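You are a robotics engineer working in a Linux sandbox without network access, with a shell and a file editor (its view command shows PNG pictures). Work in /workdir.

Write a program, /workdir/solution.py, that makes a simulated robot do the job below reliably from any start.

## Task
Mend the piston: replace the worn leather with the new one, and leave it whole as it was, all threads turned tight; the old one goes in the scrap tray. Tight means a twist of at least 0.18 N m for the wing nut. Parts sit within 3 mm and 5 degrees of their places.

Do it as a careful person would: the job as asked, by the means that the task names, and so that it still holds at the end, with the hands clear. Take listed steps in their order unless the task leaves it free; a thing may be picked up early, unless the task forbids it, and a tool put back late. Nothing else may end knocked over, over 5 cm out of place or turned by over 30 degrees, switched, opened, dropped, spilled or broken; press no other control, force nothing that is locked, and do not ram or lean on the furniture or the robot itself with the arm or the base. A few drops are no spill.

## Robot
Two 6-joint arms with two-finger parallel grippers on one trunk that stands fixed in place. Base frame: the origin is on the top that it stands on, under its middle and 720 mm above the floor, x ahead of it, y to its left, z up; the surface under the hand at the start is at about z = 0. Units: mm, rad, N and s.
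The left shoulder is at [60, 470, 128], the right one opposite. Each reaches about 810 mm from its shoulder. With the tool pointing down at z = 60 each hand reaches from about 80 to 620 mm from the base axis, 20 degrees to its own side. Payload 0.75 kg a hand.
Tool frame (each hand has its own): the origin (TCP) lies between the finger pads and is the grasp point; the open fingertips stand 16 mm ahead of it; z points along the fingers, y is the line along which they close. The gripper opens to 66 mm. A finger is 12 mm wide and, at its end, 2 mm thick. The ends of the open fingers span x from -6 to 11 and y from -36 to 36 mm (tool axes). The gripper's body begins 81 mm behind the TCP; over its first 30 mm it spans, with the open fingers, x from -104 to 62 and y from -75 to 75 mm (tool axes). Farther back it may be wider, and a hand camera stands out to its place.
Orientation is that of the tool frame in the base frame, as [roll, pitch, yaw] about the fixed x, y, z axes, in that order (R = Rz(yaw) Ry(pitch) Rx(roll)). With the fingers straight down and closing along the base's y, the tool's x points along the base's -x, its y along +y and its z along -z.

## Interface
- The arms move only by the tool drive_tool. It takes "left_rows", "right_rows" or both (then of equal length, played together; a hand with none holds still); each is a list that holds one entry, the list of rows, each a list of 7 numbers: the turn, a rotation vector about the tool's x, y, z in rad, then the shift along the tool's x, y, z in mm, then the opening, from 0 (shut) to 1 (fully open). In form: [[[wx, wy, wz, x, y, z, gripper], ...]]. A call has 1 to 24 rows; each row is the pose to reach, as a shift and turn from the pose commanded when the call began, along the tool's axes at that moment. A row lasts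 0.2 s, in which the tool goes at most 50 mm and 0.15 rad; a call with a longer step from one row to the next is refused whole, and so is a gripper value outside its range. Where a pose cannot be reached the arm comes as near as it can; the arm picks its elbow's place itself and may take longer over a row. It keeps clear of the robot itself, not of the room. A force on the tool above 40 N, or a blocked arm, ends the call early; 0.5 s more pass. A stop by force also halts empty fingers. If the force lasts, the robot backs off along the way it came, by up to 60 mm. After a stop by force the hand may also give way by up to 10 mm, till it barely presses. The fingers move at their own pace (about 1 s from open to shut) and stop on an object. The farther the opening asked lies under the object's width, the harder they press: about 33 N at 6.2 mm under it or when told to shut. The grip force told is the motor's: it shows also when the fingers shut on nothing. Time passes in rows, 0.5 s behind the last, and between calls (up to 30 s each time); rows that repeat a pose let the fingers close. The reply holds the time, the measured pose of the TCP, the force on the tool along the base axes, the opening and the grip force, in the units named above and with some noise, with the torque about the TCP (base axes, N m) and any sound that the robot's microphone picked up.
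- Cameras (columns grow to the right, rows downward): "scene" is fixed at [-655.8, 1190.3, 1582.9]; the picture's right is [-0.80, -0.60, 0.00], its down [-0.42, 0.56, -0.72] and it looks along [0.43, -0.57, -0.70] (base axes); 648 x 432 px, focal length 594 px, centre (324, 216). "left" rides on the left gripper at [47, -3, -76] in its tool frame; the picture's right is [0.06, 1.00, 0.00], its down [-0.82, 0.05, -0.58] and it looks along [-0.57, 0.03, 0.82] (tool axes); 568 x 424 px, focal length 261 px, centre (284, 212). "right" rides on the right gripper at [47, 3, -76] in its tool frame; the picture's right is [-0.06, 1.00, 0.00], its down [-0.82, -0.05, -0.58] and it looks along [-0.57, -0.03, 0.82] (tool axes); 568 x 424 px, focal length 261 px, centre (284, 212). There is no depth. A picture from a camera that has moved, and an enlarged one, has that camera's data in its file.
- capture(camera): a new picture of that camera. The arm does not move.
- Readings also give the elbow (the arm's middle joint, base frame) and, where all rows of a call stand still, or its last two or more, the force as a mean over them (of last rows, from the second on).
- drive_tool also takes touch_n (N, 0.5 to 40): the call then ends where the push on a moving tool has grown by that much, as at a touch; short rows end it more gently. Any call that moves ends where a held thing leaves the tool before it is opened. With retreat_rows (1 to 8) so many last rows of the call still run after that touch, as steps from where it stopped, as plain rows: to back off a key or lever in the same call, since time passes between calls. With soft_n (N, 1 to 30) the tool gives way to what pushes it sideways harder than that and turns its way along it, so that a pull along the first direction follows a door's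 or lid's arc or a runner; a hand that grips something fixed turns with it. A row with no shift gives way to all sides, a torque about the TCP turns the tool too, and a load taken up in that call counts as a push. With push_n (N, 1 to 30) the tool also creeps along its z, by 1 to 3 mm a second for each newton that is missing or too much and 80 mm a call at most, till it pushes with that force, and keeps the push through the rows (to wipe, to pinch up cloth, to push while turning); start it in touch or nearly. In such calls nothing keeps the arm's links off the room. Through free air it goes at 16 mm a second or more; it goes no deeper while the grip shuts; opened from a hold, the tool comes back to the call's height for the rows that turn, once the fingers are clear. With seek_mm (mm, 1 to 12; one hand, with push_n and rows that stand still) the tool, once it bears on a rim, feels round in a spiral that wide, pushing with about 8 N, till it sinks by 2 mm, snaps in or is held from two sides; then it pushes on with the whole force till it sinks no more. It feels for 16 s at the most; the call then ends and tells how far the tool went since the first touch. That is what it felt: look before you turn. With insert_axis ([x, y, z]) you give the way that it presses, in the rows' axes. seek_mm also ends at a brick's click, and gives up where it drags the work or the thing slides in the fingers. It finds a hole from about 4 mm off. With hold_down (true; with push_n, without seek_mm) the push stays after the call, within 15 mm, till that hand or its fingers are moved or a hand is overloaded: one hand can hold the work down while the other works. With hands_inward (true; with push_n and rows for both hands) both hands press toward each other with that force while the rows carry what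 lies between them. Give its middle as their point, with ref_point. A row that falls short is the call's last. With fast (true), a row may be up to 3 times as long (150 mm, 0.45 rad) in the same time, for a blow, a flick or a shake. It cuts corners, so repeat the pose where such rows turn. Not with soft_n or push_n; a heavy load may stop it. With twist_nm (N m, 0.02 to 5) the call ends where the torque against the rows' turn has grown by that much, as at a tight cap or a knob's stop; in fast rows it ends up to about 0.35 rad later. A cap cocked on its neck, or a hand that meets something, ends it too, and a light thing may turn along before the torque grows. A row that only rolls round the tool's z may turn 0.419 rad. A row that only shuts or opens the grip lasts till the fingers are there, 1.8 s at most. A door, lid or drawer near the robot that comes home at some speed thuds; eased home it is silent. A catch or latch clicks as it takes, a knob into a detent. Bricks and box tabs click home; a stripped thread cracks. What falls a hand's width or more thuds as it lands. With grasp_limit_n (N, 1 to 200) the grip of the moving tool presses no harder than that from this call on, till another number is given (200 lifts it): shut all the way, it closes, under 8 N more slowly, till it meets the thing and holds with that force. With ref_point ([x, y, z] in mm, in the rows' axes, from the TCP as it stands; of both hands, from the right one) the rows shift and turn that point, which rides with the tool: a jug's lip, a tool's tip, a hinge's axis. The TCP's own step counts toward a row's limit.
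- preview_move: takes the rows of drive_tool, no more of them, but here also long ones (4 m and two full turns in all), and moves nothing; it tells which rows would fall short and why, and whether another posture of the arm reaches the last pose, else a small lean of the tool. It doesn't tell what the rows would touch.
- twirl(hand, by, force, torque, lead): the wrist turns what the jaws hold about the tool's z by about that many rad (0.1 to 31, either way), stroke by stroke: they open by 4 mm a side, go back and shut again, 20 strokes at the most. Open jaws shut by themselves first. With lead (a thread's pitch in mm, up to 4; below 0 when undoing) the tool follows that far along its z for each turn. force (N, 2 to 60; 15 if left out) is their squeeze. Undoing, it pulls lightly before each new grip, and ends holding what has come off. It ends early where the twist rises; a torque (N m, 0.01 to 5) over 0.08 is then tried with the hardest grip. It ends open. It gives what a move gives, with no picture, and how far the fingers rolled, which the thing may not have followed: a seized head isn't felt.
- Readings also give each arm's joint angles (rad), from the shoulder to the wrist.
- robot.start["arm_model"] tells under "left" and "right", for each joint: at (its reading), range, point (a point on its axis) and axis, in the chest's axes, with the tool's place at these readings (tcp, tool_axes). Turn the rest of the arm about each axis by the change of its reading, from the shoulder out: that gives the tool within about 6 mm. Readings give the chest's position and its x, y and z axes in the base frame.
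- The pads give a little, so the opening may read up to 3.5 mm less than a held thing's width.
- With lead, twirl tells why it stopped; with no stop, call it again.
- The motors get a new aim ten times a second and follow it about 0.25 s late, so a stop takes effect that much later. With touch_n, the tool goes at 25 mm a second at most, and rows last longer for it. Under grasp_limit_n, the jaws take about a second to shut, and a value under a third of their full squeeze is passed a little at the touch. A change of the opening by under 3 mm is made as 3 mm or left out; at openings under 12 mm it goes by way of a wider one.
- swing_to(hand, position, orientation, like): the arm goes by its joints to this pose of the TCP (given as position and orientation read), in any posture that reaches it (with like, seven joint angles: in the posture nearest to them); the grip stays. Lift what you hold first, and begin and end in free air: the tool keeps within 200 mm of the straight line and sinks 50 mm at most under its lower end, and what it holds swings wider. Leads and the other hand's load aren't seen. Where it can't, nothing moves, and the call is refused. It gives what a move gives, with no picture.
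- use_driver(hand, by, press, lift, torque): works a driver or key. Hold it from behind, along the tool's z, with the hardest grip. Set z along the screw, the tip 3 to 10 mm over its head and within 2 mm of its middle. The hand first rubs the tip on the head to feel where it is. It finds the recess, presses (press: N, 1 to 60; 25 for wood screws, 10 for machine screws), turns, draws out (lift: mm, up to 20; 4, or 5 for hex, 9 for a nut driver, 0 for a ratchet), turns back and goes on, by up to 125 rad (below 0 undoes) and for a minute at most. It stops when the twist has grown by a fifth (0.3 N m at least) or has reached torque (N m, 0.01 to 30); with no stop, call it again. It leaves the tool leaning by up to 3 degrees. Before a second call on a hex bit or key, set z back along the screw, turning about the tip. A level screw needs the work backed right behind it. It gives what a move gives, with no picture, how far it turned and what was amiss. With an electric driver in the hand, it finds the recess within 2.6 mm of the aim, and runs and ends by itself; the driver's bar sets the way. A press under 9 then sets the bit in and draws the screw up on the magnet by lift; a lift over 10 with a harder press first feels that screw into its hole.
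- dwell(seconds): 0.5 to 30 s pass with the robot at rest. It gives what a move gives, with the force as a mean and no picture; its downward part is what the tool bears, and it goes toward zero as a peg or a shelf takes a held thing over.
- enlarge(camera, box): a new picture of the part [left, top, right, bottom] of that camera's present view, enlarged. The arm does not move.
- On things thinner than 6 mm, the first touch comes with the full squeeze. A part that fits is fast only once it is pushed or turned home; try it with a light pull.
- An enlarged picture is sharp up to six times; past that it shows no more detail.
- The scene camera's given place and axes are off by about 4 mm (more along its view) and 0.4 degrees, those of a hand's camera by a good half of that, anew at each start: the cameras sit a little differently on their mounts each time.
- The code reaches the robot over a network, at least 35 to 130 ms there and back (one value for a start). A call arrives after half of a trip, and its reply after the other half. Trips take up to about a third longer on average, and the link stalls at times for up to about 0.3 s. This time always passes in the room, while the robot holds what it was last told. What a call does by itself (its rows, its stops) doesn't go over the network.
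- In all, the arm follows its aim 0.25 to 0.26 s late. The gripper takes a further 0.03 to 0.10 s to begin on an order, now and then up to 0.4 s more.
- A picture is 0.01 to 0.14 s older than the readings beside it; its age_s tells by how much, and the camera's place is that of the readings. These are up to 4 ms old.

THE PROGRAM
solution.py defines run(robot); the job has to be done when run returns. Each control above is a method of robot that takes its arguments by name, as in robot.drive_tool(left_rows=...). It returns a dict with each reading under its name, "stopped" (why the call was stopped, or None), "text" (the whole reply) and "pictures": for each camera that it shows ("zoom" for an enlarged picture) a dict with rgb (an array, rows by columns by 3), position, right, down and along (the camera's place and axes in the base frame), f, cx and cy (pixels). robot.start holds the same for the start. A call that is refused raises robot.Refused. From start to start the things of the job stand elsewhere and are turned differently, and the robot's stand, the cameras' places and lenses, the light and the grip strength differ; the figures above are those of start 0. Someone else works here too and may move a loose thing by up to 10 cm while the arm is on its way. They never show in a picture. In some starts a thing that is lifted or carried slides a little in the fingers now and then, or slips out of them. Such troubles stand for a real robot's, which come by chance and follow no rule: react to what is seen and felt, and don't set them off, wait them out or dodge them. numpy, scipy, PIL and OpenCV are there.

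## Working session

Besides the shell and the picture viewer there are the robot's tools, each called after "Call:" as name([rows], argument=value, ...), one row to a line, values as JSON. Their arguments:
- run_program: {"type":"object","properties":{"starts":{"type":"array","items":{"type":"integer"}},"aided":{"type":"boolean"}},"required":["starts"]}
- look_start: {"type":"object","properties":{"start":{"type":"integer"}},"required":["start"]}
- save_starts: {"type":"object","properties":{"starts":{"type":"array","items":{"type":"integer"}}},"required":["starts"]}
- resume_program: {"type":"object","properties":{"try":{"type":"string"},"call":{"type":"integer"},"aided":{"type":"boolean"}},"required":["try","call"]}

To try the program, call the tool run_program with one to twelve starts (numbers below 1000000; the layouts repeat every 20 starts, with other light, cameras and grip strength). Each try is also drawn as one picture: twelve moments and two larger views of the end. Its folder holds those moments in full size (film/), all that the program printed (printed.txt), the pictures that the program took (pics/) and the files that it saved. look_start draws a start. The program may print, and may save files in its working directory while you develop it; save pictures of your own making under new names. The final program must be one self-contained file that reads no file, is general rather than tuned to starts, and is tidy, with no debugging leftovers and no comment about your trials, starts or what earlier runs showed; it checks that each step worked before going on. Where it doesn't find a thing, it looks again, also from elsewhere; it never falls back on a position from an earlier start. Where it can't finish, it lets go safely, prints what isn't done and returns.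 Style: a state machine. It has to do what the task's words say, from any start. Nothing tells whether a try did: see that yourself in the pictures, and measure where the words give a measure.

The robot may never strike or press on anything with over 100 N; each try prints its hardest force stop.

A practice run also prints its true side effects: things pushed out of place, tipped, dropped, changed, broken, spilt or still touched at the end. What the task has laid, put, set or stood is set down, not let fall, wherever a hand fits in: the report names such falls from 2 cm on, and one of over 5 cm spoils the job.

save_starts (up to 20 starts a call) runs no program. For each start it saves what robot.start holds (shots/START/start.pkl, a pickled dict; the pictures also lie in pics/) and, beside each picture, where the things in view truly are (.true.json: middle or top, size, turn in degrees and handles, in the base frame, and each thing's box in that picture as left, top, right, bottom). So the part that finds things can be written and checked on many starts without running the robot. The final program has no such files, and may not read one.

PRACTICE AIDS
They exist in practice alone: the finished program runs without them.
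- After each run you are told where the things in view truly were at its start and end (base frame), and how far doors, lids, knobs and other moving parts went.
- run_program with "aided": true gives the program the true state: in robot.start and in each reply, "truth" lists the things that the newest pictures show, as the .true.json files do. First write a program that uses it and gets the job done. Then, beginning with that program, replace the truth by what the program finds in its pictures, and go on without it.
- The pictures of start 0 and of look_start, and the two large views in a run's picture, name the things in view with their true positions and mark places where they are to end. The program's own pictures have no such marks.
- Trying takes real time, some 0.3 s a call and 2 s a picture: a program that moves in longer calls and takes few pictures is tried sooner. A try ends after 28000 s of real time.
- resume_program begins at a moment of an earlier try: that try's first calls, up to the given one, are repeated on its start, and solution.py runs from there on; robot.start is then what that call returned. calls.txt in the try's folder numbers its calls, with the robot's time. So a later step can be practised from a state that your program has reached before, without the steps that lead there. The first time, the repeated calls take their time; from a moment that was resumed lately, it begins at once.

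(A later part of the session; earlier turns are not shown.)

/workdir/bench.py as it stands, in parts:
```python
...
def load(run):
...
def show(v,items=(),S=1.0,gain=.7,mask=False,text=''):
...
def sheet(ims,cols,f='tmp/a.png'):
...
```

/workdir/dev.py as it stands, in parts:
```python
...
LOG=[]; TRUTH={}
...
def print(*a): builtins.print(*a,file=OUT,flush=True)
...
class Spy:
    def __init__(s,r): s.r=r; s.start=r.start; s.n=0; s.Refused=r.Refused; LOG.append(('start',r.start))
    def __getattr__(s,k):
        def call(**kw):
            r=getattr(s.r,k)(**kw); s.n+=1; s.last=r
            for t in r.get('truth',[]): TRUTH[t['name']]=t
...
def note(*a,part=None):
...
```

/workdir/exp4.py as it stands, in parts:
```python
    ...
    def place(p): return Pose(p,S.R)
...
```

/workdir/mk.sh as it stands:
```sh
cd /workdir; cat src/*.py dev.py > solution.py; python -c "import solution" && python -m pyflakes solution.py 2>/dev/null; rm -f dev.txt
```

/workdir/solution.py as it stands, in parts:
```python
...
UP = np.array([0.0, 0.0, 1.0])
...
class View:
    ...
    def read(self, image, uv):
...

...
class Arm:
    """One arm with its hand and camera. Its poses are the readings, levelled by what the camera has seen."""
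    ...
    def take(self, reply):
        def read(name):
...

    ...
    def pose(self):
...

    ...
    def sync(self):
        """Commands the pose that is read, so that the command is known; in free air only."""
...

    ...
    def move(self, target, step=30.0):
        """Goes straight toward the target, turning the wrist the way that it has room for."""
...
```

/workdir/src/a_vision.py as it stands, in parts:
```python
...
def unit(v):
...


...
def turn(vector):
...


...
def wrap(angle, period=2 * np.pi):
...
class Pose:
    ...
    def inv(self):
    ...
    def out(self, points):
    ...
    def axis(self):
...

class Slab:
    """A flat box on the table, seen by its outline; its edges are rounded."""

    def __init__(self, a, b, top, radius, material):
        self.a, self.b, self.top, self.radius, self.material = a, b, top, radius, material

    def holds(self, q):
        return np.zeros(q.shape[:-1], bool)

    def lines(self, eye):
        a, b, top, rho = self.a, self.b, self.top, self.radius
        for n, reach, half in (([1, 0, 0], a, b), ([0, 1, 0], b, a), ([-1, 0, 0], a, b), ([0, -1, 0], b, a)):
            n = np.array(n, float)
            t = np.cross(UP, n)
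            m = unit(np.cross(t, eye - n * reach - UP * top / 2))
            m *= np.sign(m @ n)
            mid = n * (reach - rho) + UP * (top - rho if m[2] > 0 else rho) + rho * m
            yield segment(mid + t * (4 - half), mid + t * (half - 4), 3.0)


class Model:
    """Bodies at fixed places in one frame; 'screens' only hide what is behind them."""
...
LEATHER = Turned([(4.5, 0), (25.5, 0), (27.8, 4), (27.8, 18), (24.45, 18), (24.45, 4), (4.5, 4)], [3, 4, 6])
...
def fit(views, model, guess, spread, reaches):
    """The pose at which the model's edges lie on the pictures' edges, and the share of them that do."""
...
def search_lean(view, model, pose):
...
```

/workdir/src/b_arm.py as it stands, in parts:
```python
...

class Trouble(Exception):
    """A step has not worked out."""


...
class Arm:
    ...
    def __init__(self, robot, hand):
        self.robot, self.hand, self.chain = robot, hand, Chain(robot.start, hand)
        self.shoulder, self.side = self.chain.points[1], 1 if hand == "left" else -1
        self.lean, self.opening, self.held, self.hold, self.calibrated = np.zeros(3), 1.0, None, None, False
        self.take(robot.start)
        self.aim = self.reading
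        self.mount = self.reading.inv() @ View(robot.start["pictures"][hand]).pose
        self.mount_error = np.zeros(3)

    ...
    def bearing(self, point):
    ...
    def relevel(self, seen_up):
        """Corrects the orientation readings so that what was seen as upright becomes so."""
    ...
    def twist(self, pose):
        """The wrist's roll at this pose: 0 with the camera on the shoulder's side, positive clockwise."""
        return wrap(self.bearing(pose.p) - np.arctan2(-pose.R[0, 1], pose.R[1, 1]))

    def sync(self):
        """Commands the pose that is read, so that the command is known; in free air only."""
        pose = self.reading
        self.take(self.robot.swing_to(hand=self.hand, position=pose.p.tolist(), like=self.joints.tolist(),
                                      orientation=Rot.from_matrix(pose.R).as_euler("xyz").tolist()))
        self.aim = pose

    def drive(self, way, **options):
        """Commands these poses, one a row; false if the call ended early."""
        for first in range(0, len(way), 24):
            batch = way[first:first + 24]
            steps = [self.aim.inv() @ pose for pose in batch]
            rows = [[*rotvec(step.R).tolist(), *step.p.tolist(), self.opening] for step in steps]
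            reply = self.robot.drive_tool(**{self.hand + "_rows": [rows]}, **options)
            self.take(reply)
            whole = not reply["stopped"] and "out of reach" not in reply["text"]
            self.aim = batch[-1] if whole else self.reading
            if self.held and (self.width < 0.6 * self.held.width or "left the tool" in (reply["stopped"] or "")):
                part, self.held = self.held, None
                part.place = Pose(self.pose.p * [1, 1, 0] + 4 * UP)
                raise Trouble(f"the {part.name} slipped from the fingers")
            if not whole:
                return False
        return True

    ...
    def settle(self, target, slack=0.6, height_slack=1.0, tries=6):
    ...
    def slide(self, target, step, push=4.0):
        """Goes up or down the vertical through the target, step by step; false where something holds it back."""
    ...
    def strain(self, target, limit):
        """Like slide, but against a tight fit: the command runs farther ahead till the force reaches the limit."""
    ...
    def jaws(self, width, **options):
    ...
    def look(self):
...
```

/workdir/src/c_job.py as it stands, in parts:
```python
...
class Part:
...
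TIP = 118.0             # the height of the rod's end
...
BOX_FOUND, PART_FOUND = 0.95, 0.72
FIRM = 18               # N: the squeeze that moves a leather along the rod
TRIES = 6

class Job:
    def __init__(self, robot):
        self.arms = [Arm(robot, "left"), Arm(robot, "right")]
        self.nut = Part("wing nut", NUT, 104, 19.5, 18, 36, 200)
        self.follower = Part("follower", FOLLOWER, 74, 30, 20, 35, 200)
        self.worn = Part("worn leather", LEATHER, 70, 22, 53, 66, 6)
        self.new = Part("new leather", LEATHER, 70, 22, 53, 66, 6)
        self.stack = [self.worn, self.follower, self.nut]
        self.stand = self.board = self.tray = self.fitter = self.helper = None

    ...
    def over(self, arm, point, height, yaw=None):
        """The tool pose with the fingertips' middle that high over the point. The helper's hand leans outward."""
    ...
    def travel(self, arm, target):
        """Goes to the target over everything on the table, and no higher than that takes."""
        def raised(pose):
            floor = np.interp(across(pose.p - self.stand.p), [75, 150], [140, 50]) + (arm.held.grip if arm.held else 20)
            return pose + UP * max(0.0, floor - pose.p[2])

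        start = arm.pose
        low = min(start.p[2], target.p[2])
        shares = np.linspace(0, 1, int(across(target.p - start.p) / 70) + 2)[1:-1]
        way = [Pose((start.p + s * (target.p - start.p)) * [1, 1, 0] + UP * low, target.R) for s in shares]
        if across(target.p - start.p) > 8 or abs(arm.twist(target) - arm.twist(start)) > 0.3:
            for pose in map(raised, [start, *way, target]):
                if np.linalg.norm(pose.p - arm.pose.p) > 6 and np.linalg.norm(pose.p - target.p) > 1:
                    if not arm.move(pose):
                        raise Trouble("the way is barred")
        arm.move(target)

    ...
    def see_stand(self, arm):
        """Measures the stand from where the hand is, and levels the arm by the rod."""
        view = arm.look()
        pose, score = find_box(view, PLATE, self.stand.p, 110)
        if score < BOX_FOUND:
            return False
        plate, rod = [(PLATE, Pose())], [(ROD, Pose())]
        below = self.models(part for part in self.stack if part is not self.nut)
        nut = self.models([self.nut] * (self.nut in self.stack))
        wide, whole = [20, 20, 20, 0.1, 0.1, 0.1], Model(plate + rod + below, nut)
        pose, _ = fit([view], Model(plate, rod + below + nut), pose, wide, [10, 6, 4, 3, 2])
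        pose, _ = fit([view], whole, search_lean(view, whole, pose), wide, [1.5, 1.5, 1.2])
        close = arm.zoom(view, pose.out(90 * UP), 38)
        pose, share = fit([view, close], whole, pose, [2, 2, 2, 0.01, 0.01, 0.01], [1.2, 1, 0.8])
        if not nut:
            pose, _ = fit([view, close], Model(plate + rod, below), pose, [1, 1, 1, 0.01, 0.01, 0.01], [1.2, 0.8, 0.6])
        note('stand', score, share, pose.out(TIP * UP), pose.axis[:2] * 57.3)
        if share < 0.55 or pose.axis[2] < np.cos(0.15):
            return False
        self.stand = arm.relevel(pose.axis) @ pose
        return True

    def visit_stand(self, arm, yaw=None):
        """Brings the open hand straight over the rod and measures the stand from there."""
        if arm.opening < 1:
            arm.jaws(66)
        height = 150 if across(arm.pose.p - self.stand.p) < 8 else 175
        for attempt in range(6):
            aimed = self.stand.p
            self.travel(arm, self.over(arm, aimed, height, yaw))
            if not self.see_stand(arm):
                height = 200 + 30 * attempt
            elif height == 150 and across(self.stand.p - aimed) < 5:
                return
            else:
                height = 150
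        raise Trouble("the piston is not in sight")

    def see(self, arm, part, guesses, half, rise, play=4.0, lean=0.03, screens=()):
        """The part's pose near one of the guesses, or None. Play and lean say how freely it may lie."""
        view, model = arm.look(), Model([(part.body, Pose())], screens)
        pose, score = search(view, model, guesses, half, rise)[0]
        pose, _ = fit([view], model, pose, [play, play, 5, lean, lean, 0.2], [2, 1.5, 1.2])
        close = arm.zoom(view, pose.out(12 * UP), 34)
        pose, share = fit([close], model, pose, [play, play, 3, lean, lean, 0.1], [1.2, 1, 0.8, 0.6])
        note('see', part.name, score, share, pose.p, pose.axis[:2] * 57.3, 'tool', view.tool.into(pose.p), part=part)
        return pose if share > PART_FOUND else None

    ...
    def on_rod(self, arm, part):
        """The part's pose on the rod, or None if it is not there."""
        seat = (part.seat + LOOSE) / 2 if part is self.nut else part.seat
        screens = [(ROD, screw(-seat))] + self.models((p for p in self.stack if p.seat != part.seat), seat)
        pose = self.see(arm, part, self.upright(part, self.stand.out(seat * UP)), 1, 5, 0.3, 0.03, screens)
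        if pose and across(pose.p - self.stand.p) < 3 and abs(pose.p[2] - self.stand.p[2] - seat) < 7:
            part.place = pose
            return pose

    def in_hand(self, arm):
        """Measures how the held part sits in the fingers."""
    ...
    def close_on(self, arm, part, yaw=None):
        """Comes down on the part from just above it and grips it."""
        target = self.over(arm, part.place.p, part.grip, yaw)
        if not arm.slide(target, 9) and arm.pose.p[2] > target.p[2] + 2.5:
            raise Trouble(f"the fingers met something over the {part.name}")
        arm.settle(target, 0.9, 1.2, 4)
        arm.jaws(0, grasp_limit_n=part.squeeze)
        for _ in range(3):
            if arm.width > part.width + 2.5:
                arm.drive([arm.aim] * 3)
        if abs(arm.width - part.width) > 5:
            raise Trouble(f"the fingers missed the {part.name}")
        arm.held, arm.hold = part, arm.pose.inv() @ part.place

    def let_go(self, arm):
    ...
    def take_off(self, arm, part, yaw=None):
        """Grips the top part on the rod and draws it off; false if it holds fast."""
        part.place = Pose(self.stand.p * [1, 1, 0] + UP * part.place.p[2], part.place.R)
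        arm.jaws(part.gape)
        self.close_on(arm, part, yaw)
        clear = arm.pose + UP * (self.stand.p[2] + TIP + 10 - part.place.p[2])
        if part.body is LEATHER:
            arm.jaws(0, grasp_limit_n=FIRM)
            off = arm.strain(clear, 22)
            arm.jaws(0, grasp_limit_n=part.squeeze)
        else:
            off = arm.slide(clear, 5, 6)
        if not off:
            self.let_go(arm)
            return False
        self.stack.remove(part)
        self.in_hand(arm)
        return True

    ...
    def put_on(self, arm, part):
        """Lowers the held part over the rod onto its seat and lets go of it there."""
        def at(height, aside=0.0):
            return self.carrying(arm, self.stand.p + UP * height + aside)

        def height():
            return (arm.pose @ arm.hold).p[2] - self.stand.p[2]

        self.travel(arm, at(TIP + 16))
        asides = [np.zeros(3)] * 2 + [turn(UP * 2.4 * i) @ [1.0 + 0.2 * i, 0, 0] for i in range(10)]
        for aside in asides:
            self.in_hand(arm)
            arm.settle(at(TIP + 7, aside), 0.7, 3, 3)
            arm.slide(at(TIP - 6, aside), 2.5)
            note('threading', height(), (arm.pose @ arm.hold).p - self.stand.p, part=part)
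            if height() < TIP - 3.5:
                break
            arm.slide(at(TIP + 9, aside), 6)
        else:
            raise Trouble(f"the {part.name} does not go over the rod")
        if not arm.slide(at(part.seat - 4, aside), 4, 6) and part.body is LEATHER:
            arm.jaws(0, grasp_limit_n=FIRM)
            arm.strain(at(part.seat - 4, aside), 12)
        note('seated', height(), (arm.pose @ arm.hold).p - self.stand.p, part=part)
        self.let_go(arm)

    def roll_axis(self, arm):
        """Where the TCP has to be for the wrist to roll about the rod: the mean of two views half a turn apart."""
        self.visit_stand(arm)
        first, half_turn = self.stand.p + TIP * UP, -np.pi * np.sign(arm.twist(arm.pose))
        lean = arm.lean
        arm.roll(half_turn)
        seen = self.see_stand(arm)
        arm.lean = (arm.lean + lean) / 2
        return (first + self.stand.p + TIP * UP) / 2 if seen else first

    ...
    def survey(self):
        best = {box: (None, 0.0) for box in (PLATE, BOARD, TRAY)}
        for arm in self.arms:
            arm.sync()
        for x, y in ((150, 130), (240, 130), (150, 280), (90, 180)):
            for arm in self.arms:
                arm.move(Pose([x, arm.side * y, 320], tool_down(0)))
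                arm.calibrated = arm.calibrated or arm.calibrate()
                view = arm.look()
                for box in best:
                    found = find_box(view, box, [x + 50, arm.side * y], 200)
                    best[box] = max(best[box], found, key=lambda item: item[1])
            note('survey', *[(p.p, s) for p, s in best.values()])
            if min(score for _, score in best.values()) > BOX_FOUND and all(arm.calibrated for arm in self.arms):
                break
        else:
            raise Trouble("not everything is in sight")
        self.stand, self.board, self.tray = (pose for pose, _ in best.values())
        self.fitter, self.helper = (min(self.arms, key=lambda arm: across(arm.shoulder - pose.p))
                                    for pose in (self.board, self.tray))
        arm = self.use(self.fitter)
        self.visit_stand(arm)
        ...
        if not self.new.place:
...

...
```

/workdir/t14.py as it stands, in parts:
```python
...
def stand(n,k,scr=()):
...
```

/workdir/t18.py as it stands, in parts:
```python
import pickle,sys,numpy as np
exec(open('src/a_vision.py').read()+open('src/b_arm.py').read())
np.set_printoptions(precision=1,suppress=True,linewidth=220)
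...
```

```bash
cd /workdir && grep -B14 -A62 -m1 "^stroke False" runs/017_start2/dev.txt | cut -c1-200 | sed 's/<tighten<work//; s/stroke<screw_down/S/; s/visit_stand/vs/'
```

```text
  #579 roll<S r t 713.8 p [248.1 -16.4 129.8] lead [  1 -27 -15   0   3 -10] F [ 0.1 -0.7 -1.1] Mz 0.02 q7 -1.19 w 65.9 0.1
  #580 settle<S r t 715.0 p [246.9 -18.8 127. ] lead [ 2  0 -6  3  4 -2] F [0.4 0.9 1.2] Mz 0.01 q7 -1.21 w 65.9 0.0
  #581 settle<S r t 716.1 p [246.5 -18.7 125.9] lead [  3   1 -17   3   0  -5] F [-1.  -3.7  0.6] Mz -0.01 q7 -1.20 w 65.9 0.0
  #582 settle<S r t 717.3 p [246.4 -17.8 125.7] lead [  3   2 -22   1   1  -2] F [-2.1 -5.2  0.2] Mz -0.03 q7 -1.20 w 65.9 0.0
  #583 jaws<S r t 718.6 p [246.4 -17.5 125.4] lead [  3   0 -21   1   1  -1] F [-2.  -5.8 -0.9] Mz 0.0 q7 -1.20 w 27.1 0.2
  #584 roll<S r t 722.6 p [247. -16. 125.] lead [  3  -6 -12   1  -1  11] F [-1.5 -3.8  0.4] Mz 0.05 q7 2.85 w 27.1 0.4
  #585 jaws<S r t 724.0 p [246.9 -15.8 124.8] lead [  3  -6 -12   1  -1   0] F [-0.  -0.2  0.7] Mz -0.01 q7 2.86 w 65.9 0.2
stroke True | true [247.0, -23.0, 115.0] y-59.0 t0
  #586 roll<S r t 726.7 p [246.8 -14.8 124.3] lead [  2  -6 -14   1   6  -7] F [-0.6 -1.   0.2] Mz -0.01 q7 -1.20 w 65.9 0.0
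  #587 settle<S r t 727.9 p [246.5 -19.7 125.5] lead [  0 -40  -6   0   2  -2] F [3.2 7.5 0.8] Mz -0.02 q7 -1.21 w 65.9 0.1
  #588 settle<S r t 729.0 p [247.2 -18.2 125.6] lead [  3 -30 -17   2   0  -4] F [-0.2 -0.7 -1.4] Mz -0.02 q7 -1.21 w 65.9 0.0
  #589 jaws<S r t 730.2 p [247.4 -17.4 125.8] lead [  3 -28 -19   0   7   4] F [ 1.   2.4 -0.6] Mz -0.01 q7 -1.22 w 27.1 0.0
  #590 roll<S r t 733.9 p [248.5 -19.5 127.4] lead [0 0 0 0 0 0] F [-0.4  1.7  0.8] Mz 0.01 q7 2.13 w 27.1 0.1 stopped in row 15 (right hand): the torque grew by the amount asked; the 
  #591 jaws<S r t 735.3 p [248.5 -20.  127.7] lead [ 0 -1  2  0 -5  6] F [-1.2 -3.  -1. ] Mz 0.02 q7 2.13 w 65.9 0.0
stroke False | true [247.0, -23.0, 115.0] y171.0 t0
STATE TIGHTEN 
  #592 travel<vs<see_nut r t 736.6 p [249.  -18.2 168.4] lead [ -1 -21 -14   1   7   4] F [-0.2 -0.7 -3.3] Mz -0.04 q7 2.11 w 65.9 0.1
  #593 travel<vs<see_nut r t 739.8 p [249.9 -17.4 171.7] lead [-1 15 -6  1  0 -4] F [-2.2 -4.5 -1.1] Mz 0.0 q7 1.18 w 65.9 0.0
  #594 travel<vs<see_nut r t 741.0 p [251.1 -15.6 159.3] lead [ 1 17  2 -3  5  8] F [-0.2  1.1  1.8] Mz 0.0 q7 1.18 w 65.9 0.0
stand 1.56 0.92 [246.13 -18.12 119.48] [-0.72  0.15] 
see wing nut 0.50 0.90 [244.48 -18.1  108.21] [ 0.64 -0.23] tool [ 6.65 -3.63 49.8 ] | true [247.0, -23.0, 115.0] y171.0 t0
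STATE SCREW_DOWN 
  #599 travel<vs<see_nut r t 743.3 p [250.3 -17.2 154.2] lead [ 7  6  6 -7  0  8] F [1.4 3.8 2.4] Mz -0.04 q7 1.19 w 65.9 0.0
stand 1.55 0.93 [245.42 -18.02 119.8 ] [0.04 0.02] 
see wing nut 0.45 0.91 [244.33 -18.1  108.17] [ 0.58 -0.37] tool [ 5.45 -1.55 45.84] | true [247.0, -23.0, 115.0] y171.0 t0
  #604 travel<vs<roll_axis r t 745.5 p [247.5 -18.6 150.5] lead [ 5  5 -1 -4  6  7] F [2.3 3.8 1.9] Mz -0.07 q7 1.19 w 65.9 0.0
stand 1.55 0.94 [245.31 -17.81 119.91] [ 0.03 -0.06] 
  #607 roll<roll_axis<screw_down r t 748.6 p [247.  -19.5 150.2] lead [ 3  5 -2  0  3 -7] F [0.3 1.5 0.9] Mz 0.0 q7 -1.94 w 65.9 0.2
stand 1.25 0.93 [246.74 -16.63 119.68] [ 1.29 -0.27] 
  #610 roll<S r t 750.2 p [246.4 -20.6 150.3] lead [ 2  6 -3  2 -3 15] F [-1.9 -4.9 -1.4] Mz 0.03 q7 -1.85 w 65.9 0.1
  #611 settle<S r t 751.5 p [247.2 -16.1 134.9] lead [ 1 14  9 -2 -6  7] F [0.8 2.  2.6] Mz 0.01 q7 -1.85 w 65.9 0.0
  #612 settle<S r t 752.7 p [247.4 -17.  130.5] lead [ 3 14  1 -1  4  3] F [0.7 2.8 1.2] Mz 0.0 q7 -1.84 w 65.9 0.1
  #613 settle<S r t 753.8 p [246.5 -16.4 133. ] lead [ 2 13 -7  1  3  4] F [-1.2 -4.2 -1.3] Mz -0.01 q7 -1.85 w 65.9 0.0
  #614 settle<S r t 755.0 p [246.5 -15.7 132.8] lead [ 1 13  4 -1  1 11] F [0.2 2.7 2.5] Mz 0.01 q7 -1.85 w 65.9 0.1
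  #615 settle<S r t 756.1 p [246.4 -16.7 132.2] lead [ 1 14  4 -4  4  3] F [-0.4  0.2  0.8] Mz 0.0 q7 -1.85 w 65.9 0.2
  #616 jaws<S r t 757.3 p [246.4 -18.1 130.5] lead [ 1 12  2  0  1 11] F [0.2 0.4 1.6] Mz -0.01 q7 -1.85 w 27.1 0.0
  #617 roll<S r t 759.0 p [246.  -17.3 130.3] lead [0 0 0 0 0 0] F [-1.9 -2.3 -1.9] Mz 0.0 q7 -0.87 w 27.1 0.1 stopped in row 6 (right hand): the torque grew by the amount asked; the c
  #618 jaws<S r t 760.3 p [246.1 -16.5 130. ] lead [ 0  1 -2 -1  6  3] F [0.6 1.6 0.8] Mz -0.03 q7 -0.87 w 65.9 0.0
stroke False | true [247.0, -23.0, 115.0] y159.0 t0
STATE TIGHTEN 
  #619 travel<vs<see_nut r t 761.7 p [246.7 -15.5 167. ] lead [  1 -24 -16  -2  10   0] F [-0.1  0.3 -2.8] Mz -0.02 q7 -0.88 w 65.9 0.1
  #621 travel<vs<see_nut r t 768.0 p [250.8 -14.  171.6] lead [ 0  7  4 -4  5  7] F [1.3 2.9 2.4] Mz 0.04 q7 1.18 w 65.9 0.1
  #622 travel<vs<see_nut r t 769.1 p [250.6 -16.  158.1] lead [ 2 16  4 -3  3 -6] F [1.4 1.5 2.8] Mz -0.01 q7 1.20 w 65.9 0.1
stand 1.55 0.92 [245.73 -17.93 119.66] [-0.71  0.15] 
see wing nut 0.61 0.92 [245.28 -18.01 105.66] [ 0.27 -0.5 ] tool [ 4.82 -3.31 52.22] | true [247.0, -23.0, 115.0] y159.0 t0
  #628 travel<vs<tighten r t 778.2 p [245.4 -14.1 154.9] lead [  2 -16   1   0   5  -5] F [3.  7.2 1.8] Mz -0.03 q7 -1.63 w 65.9 0.0
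  #629 travel<vs<tighten r t 779.4 p [244.2 -16.  160.8] lead [  4 -22   1  -3   7   3] F [3.9 8.8 0.8] Mz -0.03 q7 -1.64 w 65.9 0.0
stand 1.28 0.92 [246.82 -16.66 119.54] [ 1.07 -0.39] 
  #632 jaws r t 781.2 p [243.3 -16.3 161.2] lead [  3 -21   1  -3   4   2] F [2.4 5.3 0.3] Mz 0.0 q7 -1.64 w 35.9 0.1
  #633 slide<close_on<tighten r t 782.4 p [244.7 -15.8 161.6] lead [ -1  17 -15  -2  11   0] F [-3.5 -7.5 -2.6] Mz 0.0 q7 -1.65 w 35.9 0.0
  #634 slide<close_on<tighten r t 783.5 p [245.2 -15.7 160.5] lead [ -1  16 -10  -2   8   0] F [-3.3 -7.7 -2.7] Mz 0.0 q7 -1.64 w 35.9 0.1
  #635 slide<close_on<tighten r t 784.7 p [246.2 -14.1 159.9] lead [-1 14 10 -1 -1 -3] F [0.7 0.8 4. ] Mz 0.01 q7 -1.64 w 35.9 0.0
  #636 slide<close_on<tighten r t 785.9 p [245.2 -16.3 153.9] lead [ 0 15 -2 -2 10 -3] F [1.3 1.6 1.7] Mz -0.05 q7 -1.64 w 35.9 0.0
  #637 slide<close_on<tighten r t 787.0 p [245.8 -14.7 153. ] lead [ 0 15  8 -2 -2 -2] F [-0.1  0.   2.8] Mz -0.02 q7 -1.65 w 35.9 0.1
  #638 slide<close_on<tighten r t 788.2 p [245.2 -16.  149.9] lead [ 0 16  6 -1  1 -3] F [1.7 2.1 3.4] Mz 0.02 q7 -1.64 w 35.9 0.1
  #639 slide<close_on<tighten r t 789.3 p [245.7 -16.3 146.3] lead [ 0 16  2  1  3 -6] F [0.1 1.7 3.3] Mz -0.03 q7 -1.64 w 35.9 0.1
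  #640 slide<close_on<tighten r t 790.5 p [244.6 -14.6 143.5] lead [ 1 16  2 -4  4  3] F [ 0.  -1.7  1.4] Mz -0.02 q7 -1.65 w 35.9 0.1
  #641 slide<close_on<tighten r t 791.6 p [245.1 -14.5 141.8] lead [ 1 16  4 -9  3  0] F [0.  1.7 2.4] Mz -0.06 q7 -1.64 w 35.9 0.1
Trying to tighten the wing nut: the fingers met something over the wing nut.
  #642 jaws<recover<work r t 792.6 p [245.6 -14.6 141.5] lead [ 1 16  3 -7  4  0] F [0.8 1.5 2.5] Mz 0.0 q7 -1.64 w 50.0 0.1
  #643 slide<recover<work r t 793.7 p [245.7 -14.1 159.1] lead [  0 -19 -21   0  16   1] F [-0.5 -1.3 -3.6] Mz -0.01 q7 -1.65 w 50.0 0.1
  #644 slide<recover<work r t 794.9 p [245.2 -14.6 176.9] lead [ -2  13 -22   0  13  -4] F [-2.6 -5.7 -3. ] Mz 0.03 q7 -1.64 w 50.0 0.0
  #645 jaws<recover<work r t 796.0 p [244.6 -14.6 179.2] lead [ -1  13 -12  -5   3   6] F [-2.7 -6.5 -3. ] Mz 0.02 q7 -1.65 w 65.9 0.0
STATE TIGHTEN 
  #647 travel<vs<see_nut r t 803.9 p [251.  -13.8 165.6] lead [-1  6  1 -2  6  7] F [1.5 3.  1.6] Mz -0.02 q7 1.17 w 65.9 0.1
  #648 travel<vs<see_nut r t 805.1 p [250.2 -15.7 153.1] lead [ 0  9 -4 -5 10 -1] F [1.5 4.2 2.8] Mz -0.03 q7 1.19 w 65.9 0.1
stand 1.53 0.93 [245.98 -18.33 119.72] [-1.05  0.39] 
see wing nut 0.64 0.92 [245.41 -18.24 105.46] [ 0.31 -0.41] tool [ 3.93 -3.65 47.1 ] | true [247.0, -23.0, 115.0] y159.0 t0
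  #653 travel<vs<tighten r t 807.3 p [250.  -15.8 169.3] lead [  0 -21 -12  -2   8  -6] F [-1.2 -2.2 -4.2] Mz -0.04 q7 1.19 w 65.9 0.0
  #655 travel<vs<tighten r t 815.2 p [245.4 -15.4 158.4] lead [  3 -22  11  -1  -6  -1] F [3.2 7.  2.1] Mz 0.0 q7 -1.64 w 65.9 0.1
  #656 travel<vs<tighten r t 816.4 p [243.6 -16.7 159.5] lead [  4 -24   6  -3   2   2] F [2.5 6.6 0.8] Mz 0.0 q7 -1.64 w 65.9 0.1
stand 1.29 0.92 [246.67 -16.41 119.52] [ 1.06 -0.37] 
  #659 jaws r t 818.3 p [243.3 -17.1 159.7] lead [  4 -22   3  -3   3   7] F [2.6 6.1 0.4] Mz 0.0 q7 -1.64 w 35.9 0.0
  #660 slide<close_on<tighten r t 819.5 p [244.6 -15.6 160.1] lead [ -3  17 -15   2  11  -2] F [-3.  -7.1 -2.6] Mz -0.02 q7 -1.65 w 35.9 0.0
  #661 slide<close_on<tighten r t 820.6 p [245.6 -15.9 159.3] lead [  0  19 -14  -2  11  -1] F [-2.2 -6.6 -2. ] Mz 0.02 q7 -1.65 w 35.9 0.1
  #662 slide<close_on<tighten r t 821.8 p [246.  -15.1 157.2] lead [ 3 19 -3 -3  9 -5] F [-0.1  1.2  3.4] Mz -0.05 q7 -1.64 w 35.9 0.0
  #663 slide<close_on<tighten r t 822.9 p [245.  -16.5 154.7] lead [ 4 17 -1 -4  9  3] F [-0.2 -1.1  1.4] Mz 0.04 q7 -1.65 w 35.9 0.2
```

```bash
cd /workdir && grep -m1 "#590 " runs/017_start2/dev.txt | cut -c100-600; cat > t23.py <<'E'
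from bench import *
V=load('017_start2')
print([n for n in V if 594<n<660])
sheet([show(V[n],S=1,gain=.6) for n in (598,626)],2)
E
python t23.py
```

```text
 Mz 0.01 q7 2.13 w 27.1 0.1 stopped in row 15 (right hand): the torque grew by the amount asked; the commanded pose is now the measured one
[595, 596, 597, 598, 600, 601, 602, 603, 605, 606, 608, 609, 623, 624, 625, 626, 630, 631, 649, 650, 651, 652, 657, 658]
```

View /workdir/tmp/a.png

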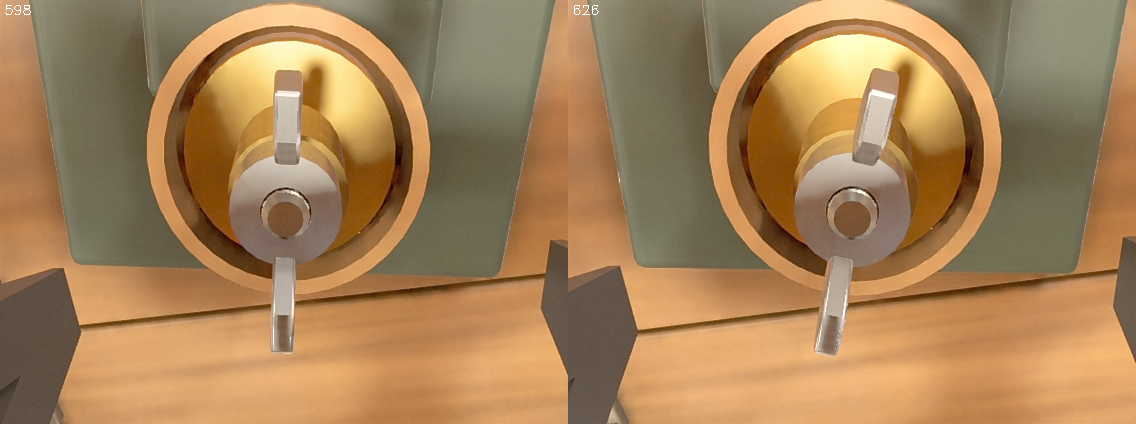

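```bash
cd /workdir && cat > exp8.py <<'E'


def run(robot):
    a=Arm(robot,'right')
    def updown():
        p=a.pose
        for dz in (25,40,25,10,25): a.move(p+UP*dz)
    a.move(a.pose+UP*40)
    updown()
    print('SYNC'); a.sync(); print(a.pose.p)
    updown()
    print('SWING far'); q=a.reading
    a.take(robot.swing_to(hand='right',position=(q.p+[0,-40,30]).tolist(),like=a.joints.tolist(),orientation=Rot.from_matrix(q.R).as_euler("xyz").tolist())); a.aim=q+[0,-40,30]
    print(q.p+[0,-40,30],a.pose.p)
    updown()
E
cat src/*.py exp8.py dev.py > solution.py
```

```text
(no output)
```

Call:
resume_program(try="017_start2", call=591, aided=true)

```text
start 2: the program crashed; ended at 735 s after 0 calls; force stops 0; side effects: none; picture: runs/018_start2/film.png
truly, at the start (base frame, mm): clamped piston rod middle [247.0, -23.0, 59.0], turned -99.0 degrees; new leather middle [294.0, -185.0, 17.0], turned -105.0 degrees; brass follower middle [247.0, -23.0, 89.0], turned -99.0 degrees; wing nut middle [247.0, -23.0, 115.0], turned -99.0 degrees; worn leather middle [247.0, -23.0, 79.0], turned -99.0 degrees; plunger scrap top [198.0, 179.0, 4.0], turned -92.0 degrees; spares board middle [253.0, -215.0, 15.0], turned -86.0 degrees; piston leaflet middle [490.0, -58.0, 133.0], turned -91.0 degrees; scrap tray middle [198.0, 179.0, 14.0], turned -92.0 degrees
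truly, at the end (base frame, mm): clamped piston rod middle [247.0, -23.0, 59.0], turned -99.0 degrees; new leather middle [246.0, -22.0, 79.0], turned -109.0 degrees; brass follower middle [247.0, -22.0, 89.0], turned -101.0 degrees; wing nut middle [247.0, -23.0, 115.0], turned 171.0 degrees; worn leather middle [200.0, 180.0, 13.0], turned -95.0 degrees; plunger scrap top [198.0, 179.0, 4.0], turned -92.0 degrees; spares board middle [253.0, -215.0, 15.0], turned -86.0 degrees; piston leaflet middle [490.0, -58.0, 133.0], turned -91.0 degrees; scrap tray middle [198.0, 179.0, 14.0], turned -92.0 degrees
Traceback (most recent call last):
  File "solution.py", line 1136, in run
    try: _run(Spy(robot))
         ~~~~^^^^^^^^^^^^
  File "solution.py", line 1078, in run
    a=Arm(robot,'right')
  File "solution.py", line 397, in __init__
    self.mount = self.reading.inv() @ View(robot.start["pictures"][hand]).pose
                                           ~~~~~~~~~~~~~~~~~~~~~~~^^^^^^
KeyError: 'right'
```

```bash
cd /workdir && python - <<'E'
s=open('dev.py').read()
s=s.replace("""    def __init__(s,r): s.r=r; s.start=r.start; s.n=0; s.Refused=r.Refused; LOG.append(('start',r.start))""","""    def __init__(s,r):
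        s.r=r; s.start=r.start; s.n=0; s.Refused=r.Refused; LOG.append(('start',r.start))
        for h in ('left','right'):
            if h not in s.start['pictures']: s.start['pictures'][h]=r.capture(camera=h)['pictures'][h]""")
open('dev.py','w').write(s)
E
cat src/*.py exp8.py dev.py > solution.py
```

```text
(no output)
```

Call:
resume_program(try="017_start2", call=591, aided=true)

```text
start 2: the program ran to its end; ended at 756 s after 20 calls; force stops 0; side effects: none; picture: runs/019_start2/film.png
truly, at the start (base frame, mm): clamped piston rod middle [247.0, -23.0, 59.0], turned -99.0 degrees; new leather middle [294.0, -185.0, 17.0], turned -105.0 degrees; brass follower middle [247.0, -23.0, 89.0], turned -99.0 degrees; wing nut middle [247.0, -23.0, 115.0], turned -99.0 degrees; worn leather middle [247.0, -23.0, 79.0], turned -99.0 degrees; plunger scrap top [198.0, 179.0, 4.0], turned -92.0 degrees; spares board middle [253.0, -215.0, 15.0], turned -86.0 degrees; piston leaflet middle [490.0, -58.0, 133.0], turned -91.0 degrees; scrap tray middle [198.0, 179.0, 14.0], turned -92.0 degrees
truly, at the end (base frame, mm): clamped piston rod middle [247.0, -23.0, 59.0], turned -99.0 degrees; new leather middle [246.0, -22.0, 79.0], turned -109.0 degrees; brass follower middle [247.0, -22.0, 89.0], turned -101.0 degrees; wing nut middle [247.0, -23.0, 115.0], turned 171.0 degrees; worn leather middle [200.0, 180.0, 13.0], turned -95.0 degrees; plunger scrap top [198.0, 179.0, 4.0], turned -92.0 degrees; scrap tray middle [198.0, 179.0, 14.0], turned -92.0 degrees; piston leaflet middle [490.0, -58.0, 133.0], turned -91.0 degrees; spares board middle [253.0, -215.0, 15.0], turned -86.0 degrees
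```

```bash
cd /workdir && cut -c1-130 runs/019_start2/dev.txt
```

```text
  #1 run r t 736.7 p [249.7 -17.8 175.6] lead [  0 -21 -17   1  13   2] F [-0.5 -1.1 -3.5] Mz -0.01 q7 2.11 w 65.9 0.1
  #2 updown<run r t 737.9 p [249.7 -16.8 204.6] lead [ -1   2 -13   1  10  -5] F [-2.  -5.9 -2.8] Mz 0.01 q7 2.11 w 65.9 0.0
  #3 updown<run r t 739.0 p [249.2 -18.7 219.8] lead [ -1  15 -21  -1  15  -4] F [-3.5 -7.6 -3.4] Mz 0.04 q7 2.10 w 65.9 0.0
  #4 updown<run r t 740.2 p [250.4 -17.  204.5] lead [ 0  6  8 -1 -3 -1] F [0.2 2.1 3.4] Mz -0.04 q7 2.11 w 65.9 0.0
  #5 updown<run r t 741.3 p [249.1 -19.1 192.4] lead [  1 -23   1  -3   3  -3] F [4.1 8.4 3. ] Mz -0.03 q7 2.11 w 65.9 0.0
  #6 updown<run r t 742.5 p [249.7 -18.4 209. ] lead [  2  16 -17  -3  12   2] F [-2.2 -7.6 -3.6] Mz 0.01 q7 2.10 w 65.9 0.0
SYNC
[250.  -18.2 206.8]
  #8 updown<run r t 744.4 p [250.  -17.4 230.1] lead [  0  -3 -19   0   9  -6] F [-3.6 -7.8 -4.6] Mz 0.03 q7 2.10 w 65.9 0.0
  #9 updown<run r t 745.6 p [250.4 -18.4 247.5] lead [  0  -3 -17   1   5  -5] F [-3.7 -9.4 -5.1] Mz -0.02 q7 2.09 w 65.9 0.1
  #10 updown<run r t 746.7 p [250.  -17.8 230.7] lead [  0 -50  12   1 -11  -7] F [3.5 9.6 3.9] Mz -0.02 q7 2.10 w 65.9 0.0
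  #11 updown<run r t 747.9 p [249.8 -17.7 216.9] lead [  0 -48   9  -1  -8  -3] F [3.  9.6 3.3] Mz 0.03 q7 2.10 w 65.9 0.1
  #12 updown<run r t 749.0 p [250.1 -18.6 230.6] lead [  0  -4 -16  -2   2  -1] F [-2.8 -9.5 -4.6] Mz 0.0 q7 2.09 w 65.9 0.1
SWING far
[250.1 -58.6 260.6] [251.5 -52.  242.4]
  #14 updown<run r t 751.1 p [252.4 -51.9 266.6] lead [ 1 -8 -9  0 -2  1] F [-2.1 -4.3 -2. ] Mz 0.0 q7 2.06 w 65.9 0.0
  #15 updown<run r t 752.2 p [251.7 -52.6 281.6] lead [  3   2 -25  -3  10  -8] F [-3.6 -8.9 -5.8] Mz -0.03 q7 2.06 w 65.9 0.1
  #16 updown<run r t 753.4 p [251.5 -51.5 266.2] lead [  2 -42   3  -2  -2  -3] F [3.7 9.2 5.5] Mz -0.01 q7 2.06 w 65.9 0.0
  #17 updown<run r t 754.5 p [251.2 -52.6 252.8] lead [ -2 -39   0   3   0  -4] F [3.9 9.3 2.7] Mz -0.03 q7 2.06 w 65.9 0.1
  #18 updown<run r t 755.7 p [251.  -52.3 266.6] lead [ -2   0 -21   0   6  -5] F [-2.9 -8.2 -4.9] Mz -0.04 q7 2.06 w 65.9 0.1
real 13 cpu 0
```

```bash
cd /workdir && python - <<'E'
def sub(p,*pairs):
    s=open(p).read()
    for a,b in pairs:
        assert s.count(a)==1,(a,s.count(a))
        s=s.replace(a,b)
    open(p,'w').write(s)
open('ed.py','w').write('''def sub(p,*pairs):
    s=open(p).read()
    for a,b in pairs:
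        assert s.count(a)==1,(a,s.count(a))
        s=s.replace(a,b)
    open(p,'w').write(s)
A,B,C='src/a_vision.py','src/b_arm.py','src/c_job.py'
''')
A,B,C='src/a_vision.py','src/b_arm.py','src/c_job.py'
sub(A,('''class Slab:''','''class Squeezed:
    """A body that has been pressed to a share of its width along its y."""

    def __init__(self, body, share):
        self.body, self.scale = body, np.array([1, share, 1])

    def holds(self, q):
        return self.body.holds(q / self.scale)

    def lines(self, eye):
        for p, t in self.body.lines(eye / self.scale):
            yield p * self.scale, unit(t * self.scale)


class Slab:'''))
sub(B,('''        self.aim = self.reading
        self.mount =''','''        self.aim, self.aim_known = self.reading, False
        self.mount ='''),
('''        self.aim = pose

''','''        self.aim, self.aim_known = pose, True

'''),
('''            self.aim = batch[-1] if whole else self.reading
''','''            self.aim, self.aim_known = (batch[-1], self.aim_known) if whole else (self.reading, False)
'''),
('''        return wrap(self.bearing(pose.p) - np.arctan2(-pose.R[0, 1], pose.R[1, 1]))''','''        return wrap(self.bearing(pose.p) - heading(pose))'''),
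('''class Trouble(''','''def heading(tool):
    return np.arctan2(-tool.R[0, 1], tool.R[1, 1])


class Trouble('''))
sub(C,('''LEATHER, 70, 22, 53, 66, 6)
        self.new = Part("new leather", LEATHER, 70, 22, 53, 66, 6)''','''LEATHER, 70, 23, 50, 66, 18)
        self.new = Part("new leather", LEATHER, 70, 19.5, 50, 66, 18)'''),
("FIRM = 18               # N: the squeeze that moves a leather along the rod\n",""),
('''        start = arm.pose
        low =''','''        if not arm.aim_known:
            arm.move(arm.pose + 40 * UP)
            arm.sync()
        start = arm.pose
        low ='''),
('''        if share < 0.55 or pose.axis[2] < np.cos(0.15):
            return False
        self.stand = arm.relevel(pose.axis) @ pose
        return True
''','''        if share > (0.8 if arm.lean.any() else 0.6) and pose.axis[2] > np.cos(0.15):
            self.stand = arm.relevel(pose.axis) @ pose
            return True
        if not arm.lean.any():
            return False
        level = Pose(outline.p, turn(UP * outline.yaw))
        self.stand, share = fit([view], bare, level, [20, 20, 20, 1e-4, 1e-4, 0.1], [6, 4, 3, 2, 1.5])
        note('plate only', share, self.stand.out(TIP * UP))
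        return share > 0.6
'''),
('''        pose, _ = fit([view], Model(plate, rod + below + nut), pose, wide, [10, 6, 4, 3, 2])
        pose, _ = fit([view], whole, search_lean(view, whole, pose), wide, [1.5, 1.5, 1.2])''',
'''        outline, _ = fit([view], bare, pose, wide, [10, 6, 4, 3, 2])
        pose, _ = fit([view], whole, search_lean(view, whole, outline), wide, [1.5, 1.5, 1.2])'''),
('''        wide, whole = [20, 20, 20, 0.1, 0.1, 0.1], Model(plate + rod + below, nut)
''','''        bare, whole = Model(plate, rod + below + nut), Model(plate + rod + below, nut)
        wide = [20, 20, 20, 0.1, 0.1, 0.1]
'''),
('''        view, model = arm.look(), Model([(part.body, Pose())], screens)
''','''        body = Squeezed(LEATHER, (arm.width + 2.0) / 55.6) if part is arm.held and part.body is LEATHER else part.body
        view, model = arm.look(), Model([(body, Pose())], screens)
'''),
("1, 5, 0.3, 0.03, screens)","1, 5, 0.1, 0.03, screens)"),
('''        arm.held, arm.hold = part, arm.pose.inv() @ part.place
''','''        if part is not self.nut:
            part.place = Pose(part.place.p, turn(UP * heading(arm.pose)))
        arm.held, arm.hold = part, arm.pose.inv() @ part.place
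'''),
('''        if part.body is LEATHER:
            arm.jaws(0, grasp_limit_n=FIRM)
            off = arm.strain(clear, 22)
            arm.jaws(0, grasp_limit_n=part.squeeze)
        else:
            off = arm.slide(clear, 5, 6)
        if not off:
''','''        if not (arm.strain(clear, 22) if part.body is LEATHER else arm.slide(clear, 5, 6)):
'''),
('''        for aside in asides:
            self.in_hand(arm)
            arm.settle(at(TIP + 7, aside), 0.7, 3, 3)
            arm.slide(at(TIP - 6, aside), 2.5)
''','''        for attempt, aside in enumerate(asides):
            self.in_hand(arm)
            arm.settle(at(TIP + 7, aside), 0.7, 3, 3)
            if not arm.slide(at(TIP - 6, aside), 2.5) and part.body is LEATHER:
                arm.strain(at(TIP - 6, aside), 12 + attempt)
            self.in_hand(arm)
'''),
('''            arm.slide(at(TIP + 9, aside), 6)
''','''            arm.strain(at(TIP + 9, aside), 20)
'''),
('''        if not arm.slide(at(part.seat - 4, aside), 4, 6) and part.body is LEATHER:
            arm.jaws(0, grasp_limit_n=FIRM)
            arm.strain(at(part.seat - 4, aside), 12)
''','''        if part.body is LEATHER:
            arm.strain(at(part.seat - 6, aside), 17)
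        else:
            arm.slide(at(part.seat - 4, aside), 4, 6)
'''),
('''    def roll_axis(''','''    def press_home(self, arm):
        """Pushes what hangs on the rod down to its seat, with a finger on either side of the rod."""
        self.travel(arm, self.over(arm, self.stand.p, TIP + 50))
        arm.jaws(14)
        arm.slide(self.over(arm, self.stand.p, TIP + 14), 9)
        arm.strain(self.over(arm, self.stand.p, self.new.seat + 14), 17)
        arm.slide(self.over(arm, self.stand.p, 150), 12)

    def roll_axis('''),
('''        for arm in self.arms:
            arm.sync()
        for x''','''        for arm in self.arms:
            arm.sync()
        for x'''),
)
E
sh mk.sh
```

```text
(no output)
```

Call:
run_program(starts=[0,1,4,7], aided=true)

```text
start 0: the program ran to its end; ended at 788 s after 622 calls; force stops 0; side effects: none; picture: runs/020_start0/film.png
truly, at the start (base frame, mm): clamped piston rod middle [274.0, -16.0, 59.0], turned -143.0 degrees; new leather middle [290.0, -202.0, 17.0], turned 136.0 degrees; brass follower middle [274.0, -16.0, 89.0], turned -143.0 degrees; wing nut middle [274.0, -16.0, 115.0], turned -143.0 degrees; worn leather middle [274.0, -16.0, 79.0], turned -143.0 degrees; plunger scrap top [262.0, 168.0, 4.0], turned -96.0 degrees; scrap tray middle [262.0, 168.0, 14.0], turned -96.0 degrees; spares board middle [255.0, -243.0, 15.0], turned -70.0 degrees; piston leaflet middle [533.0, 4.0, 133.0], turned -96.0 degrees
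truly, at the end (base frame, mm): clamped piston rod middle [274.0, -16.0, 59.0], turned -143.0 degrees; new leather middle [274.0, -15.0, 79.0], turned 136.0 degrees; brass follower middle [273.0, -16.0, 89.0], turned -155.0 degrees; wing nut middle [274.0, -16.0, 115.0], turned 162.0 degrees; worn leather middle [264.0, 164.0, 13.0], turned -133.0 degrees; plunger scrap top [262.0, 168.0, 4.0], turned -96.0 degrees; spares board middle [255.0, -243.0, 15.0], turned -70.0 degrees; scrap tray middle [262.0, 168.0, 14.0], turned -96.0 degrees
truly, parts that move: mailer right inner wall turns from 90 (shut) to 0 (open) degrees: 0 at the start, 0 to 0 on the way, 0 at the end; mailer left inner wall turns from 90 (shut) to 0 (open) degrees: 0 at the start, 0 to 0 on the way, 0 at the end

start 1: the program ran to its end; ended at 864 s after 684 calls; force stops 0; side effects: none; picture: runs/020_start1/film.png
truly, at the start (base frame, mm): clamped piston rod middle [225.0, -10.0, 59.0], turned -100.0 degrees; new leather middle [275.0, -207.0, 17.0], turned -74.0 degrees; brass follower middle [225.0, -10.0, 89.0], turned -100.0 degrees; wing nut middle [225.0, -10.0, 115.0], turned -100.0 degrees; worn leather middle [225.0, -10.0, 79.0], turned -100.0 degrees; plunger scrap top [254.0, 171.0, 4.0], turned -108.0 degrees; spares board middle [289.0, -213.0, 15.0], turned -101.0 degrees; scrap tray middle [254.0, 171.0, 14.0], turned -108.0 degrees; piston leaflet middle [533.0, -6.0, 133.0], turned -88.0 degrees
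truly, at the end (base frame, mm): clamped piston rod middle [225.0, -10.0, 59.0], turned -100.0 degrees; new leather middle [225.0, -10.0, 79.0], turned -70.0 degrees; brass follower middle [226.0, -10.0, 89.0], turned -110.0 degrees; wing nut middle [225.0, -10.0, 115.0], turned 148.0 degrees; worn leather middle [250.0, 165.0, 13.0], turned -88.0 degrees; plunger scrap top [254.0, 171.0, 4.0], turned -108.0 degrees; scrap tray middle [254.0, 171.0, 14.0], turned -108.0 degrees; spares board middle [290.0, -214.0, 15.0], turned -101.0 degrees

start 4: the program ran to its end; ended at 778 s after 601 calls; force stops 0; side effects: none; picture: runs/020_start4/film.png
truly, at the start (base frame, mm): clamped piston rod middle [190.0, -49.0, 59.0], turned -89.0 degrees; new leather middle [268.0, -197.0, 17.0], turned 78.0 degrees; brass follower middle [190.0, -49.0, 89.0], turned -89.0 degrees; wing nut middle [190.0, -49.0, 115.0], turned -89.0 degrees; worn leather middle [190.0, -49.0, 79.0], turned -89.0 degrees; plunger scrap top [284.0, 132.0, 4.0], turned -68.0 degrees; spares board middle [288.0, -223.0, 15.0], turned -89.0 degrees; scrap tray middle [284.0, 132.0, 14.0], turned -68.0 degrees; piston leaflet middle [512.0, -32.0, 133.0], turned -90.0 degrees
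truly, at the end (base frame, mm): clamped piston rod middle [190.0, -49.0, 59.0], turned -89.0 degrees; new leather middle [190.0, -48.0, 79.0], turned 75.0 degrees; brass follower middle [190.0, -48.0, 89.0], turned -89.0 degrees; wing nut middle [190.0, -49.0, 115.0], turned 101.0 degrees; worn leather middle [282.0, 132.0, 13.0], turned -71.0 degrees; plunger scrap top [284.0, 132.0, 4.0], turned -68.0 degrees; spares board middle [288.0, -223.0, 15.0], turned -89.0 degrees; scrap tray middle [284.0, 132.0, 14.0], turned -68.0 degrees

start 7: the program ran to its end; ended at 716 s after 576 calls; force stops 0; side effects: none; picture: runs/020_start7/film.png
truly, at the start (base frame, mm): clamped piston rod middle [200.0, -18.0, 59.0], turned -97.0 degrees; new leather middle [320.0, -190.0, 17.0], turned 149.0 degrees; brass follower middle [200.0, -18.0, 89.0], turned -97.0 degrees; wing nut middle [200.0, -18.0, 115.0], turned -97.0 degrees; worn leather middle [200.0, -18.0, 79.0], turned -97.0 degrees; plunger scrap top [242.0, 155.0, 4.0], turned -91.0 degrees; scrap tray middle [242.0, 155.0, 14.0], turned -91.0 degrees; spares board middle [274.0, -200.0, 15.0], turned -87.0 degrees; piston leaflet middle [530.0, -3.0, 133.0], turned -82.0 degrees
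truly, at the end (base frame, mm): clamped piston rod middle [200.0, -18.0, 59.0], turned -97.0 degrees; new leather middle [199.0, -17.0, 79.0], turned 150.0 degrees; brass follower middle [200.0, -17.0, 89.0], turned -99.0 degrees; wing nut middle [200.0, -18.0, 115.0], turned 146.0 degrees; worn leather middle [245.0, 154.0, 13.0], turned -82.0 degrees; plunger scrap top [242.0, 155.0, 4.0], turned -91.0 degrees; spares board middle [274.0, -200.0, 15.0], turned -87.0 degrees; scrap tray middle [242.0, 155.0, 14.0], turned -91.0 degrees
```

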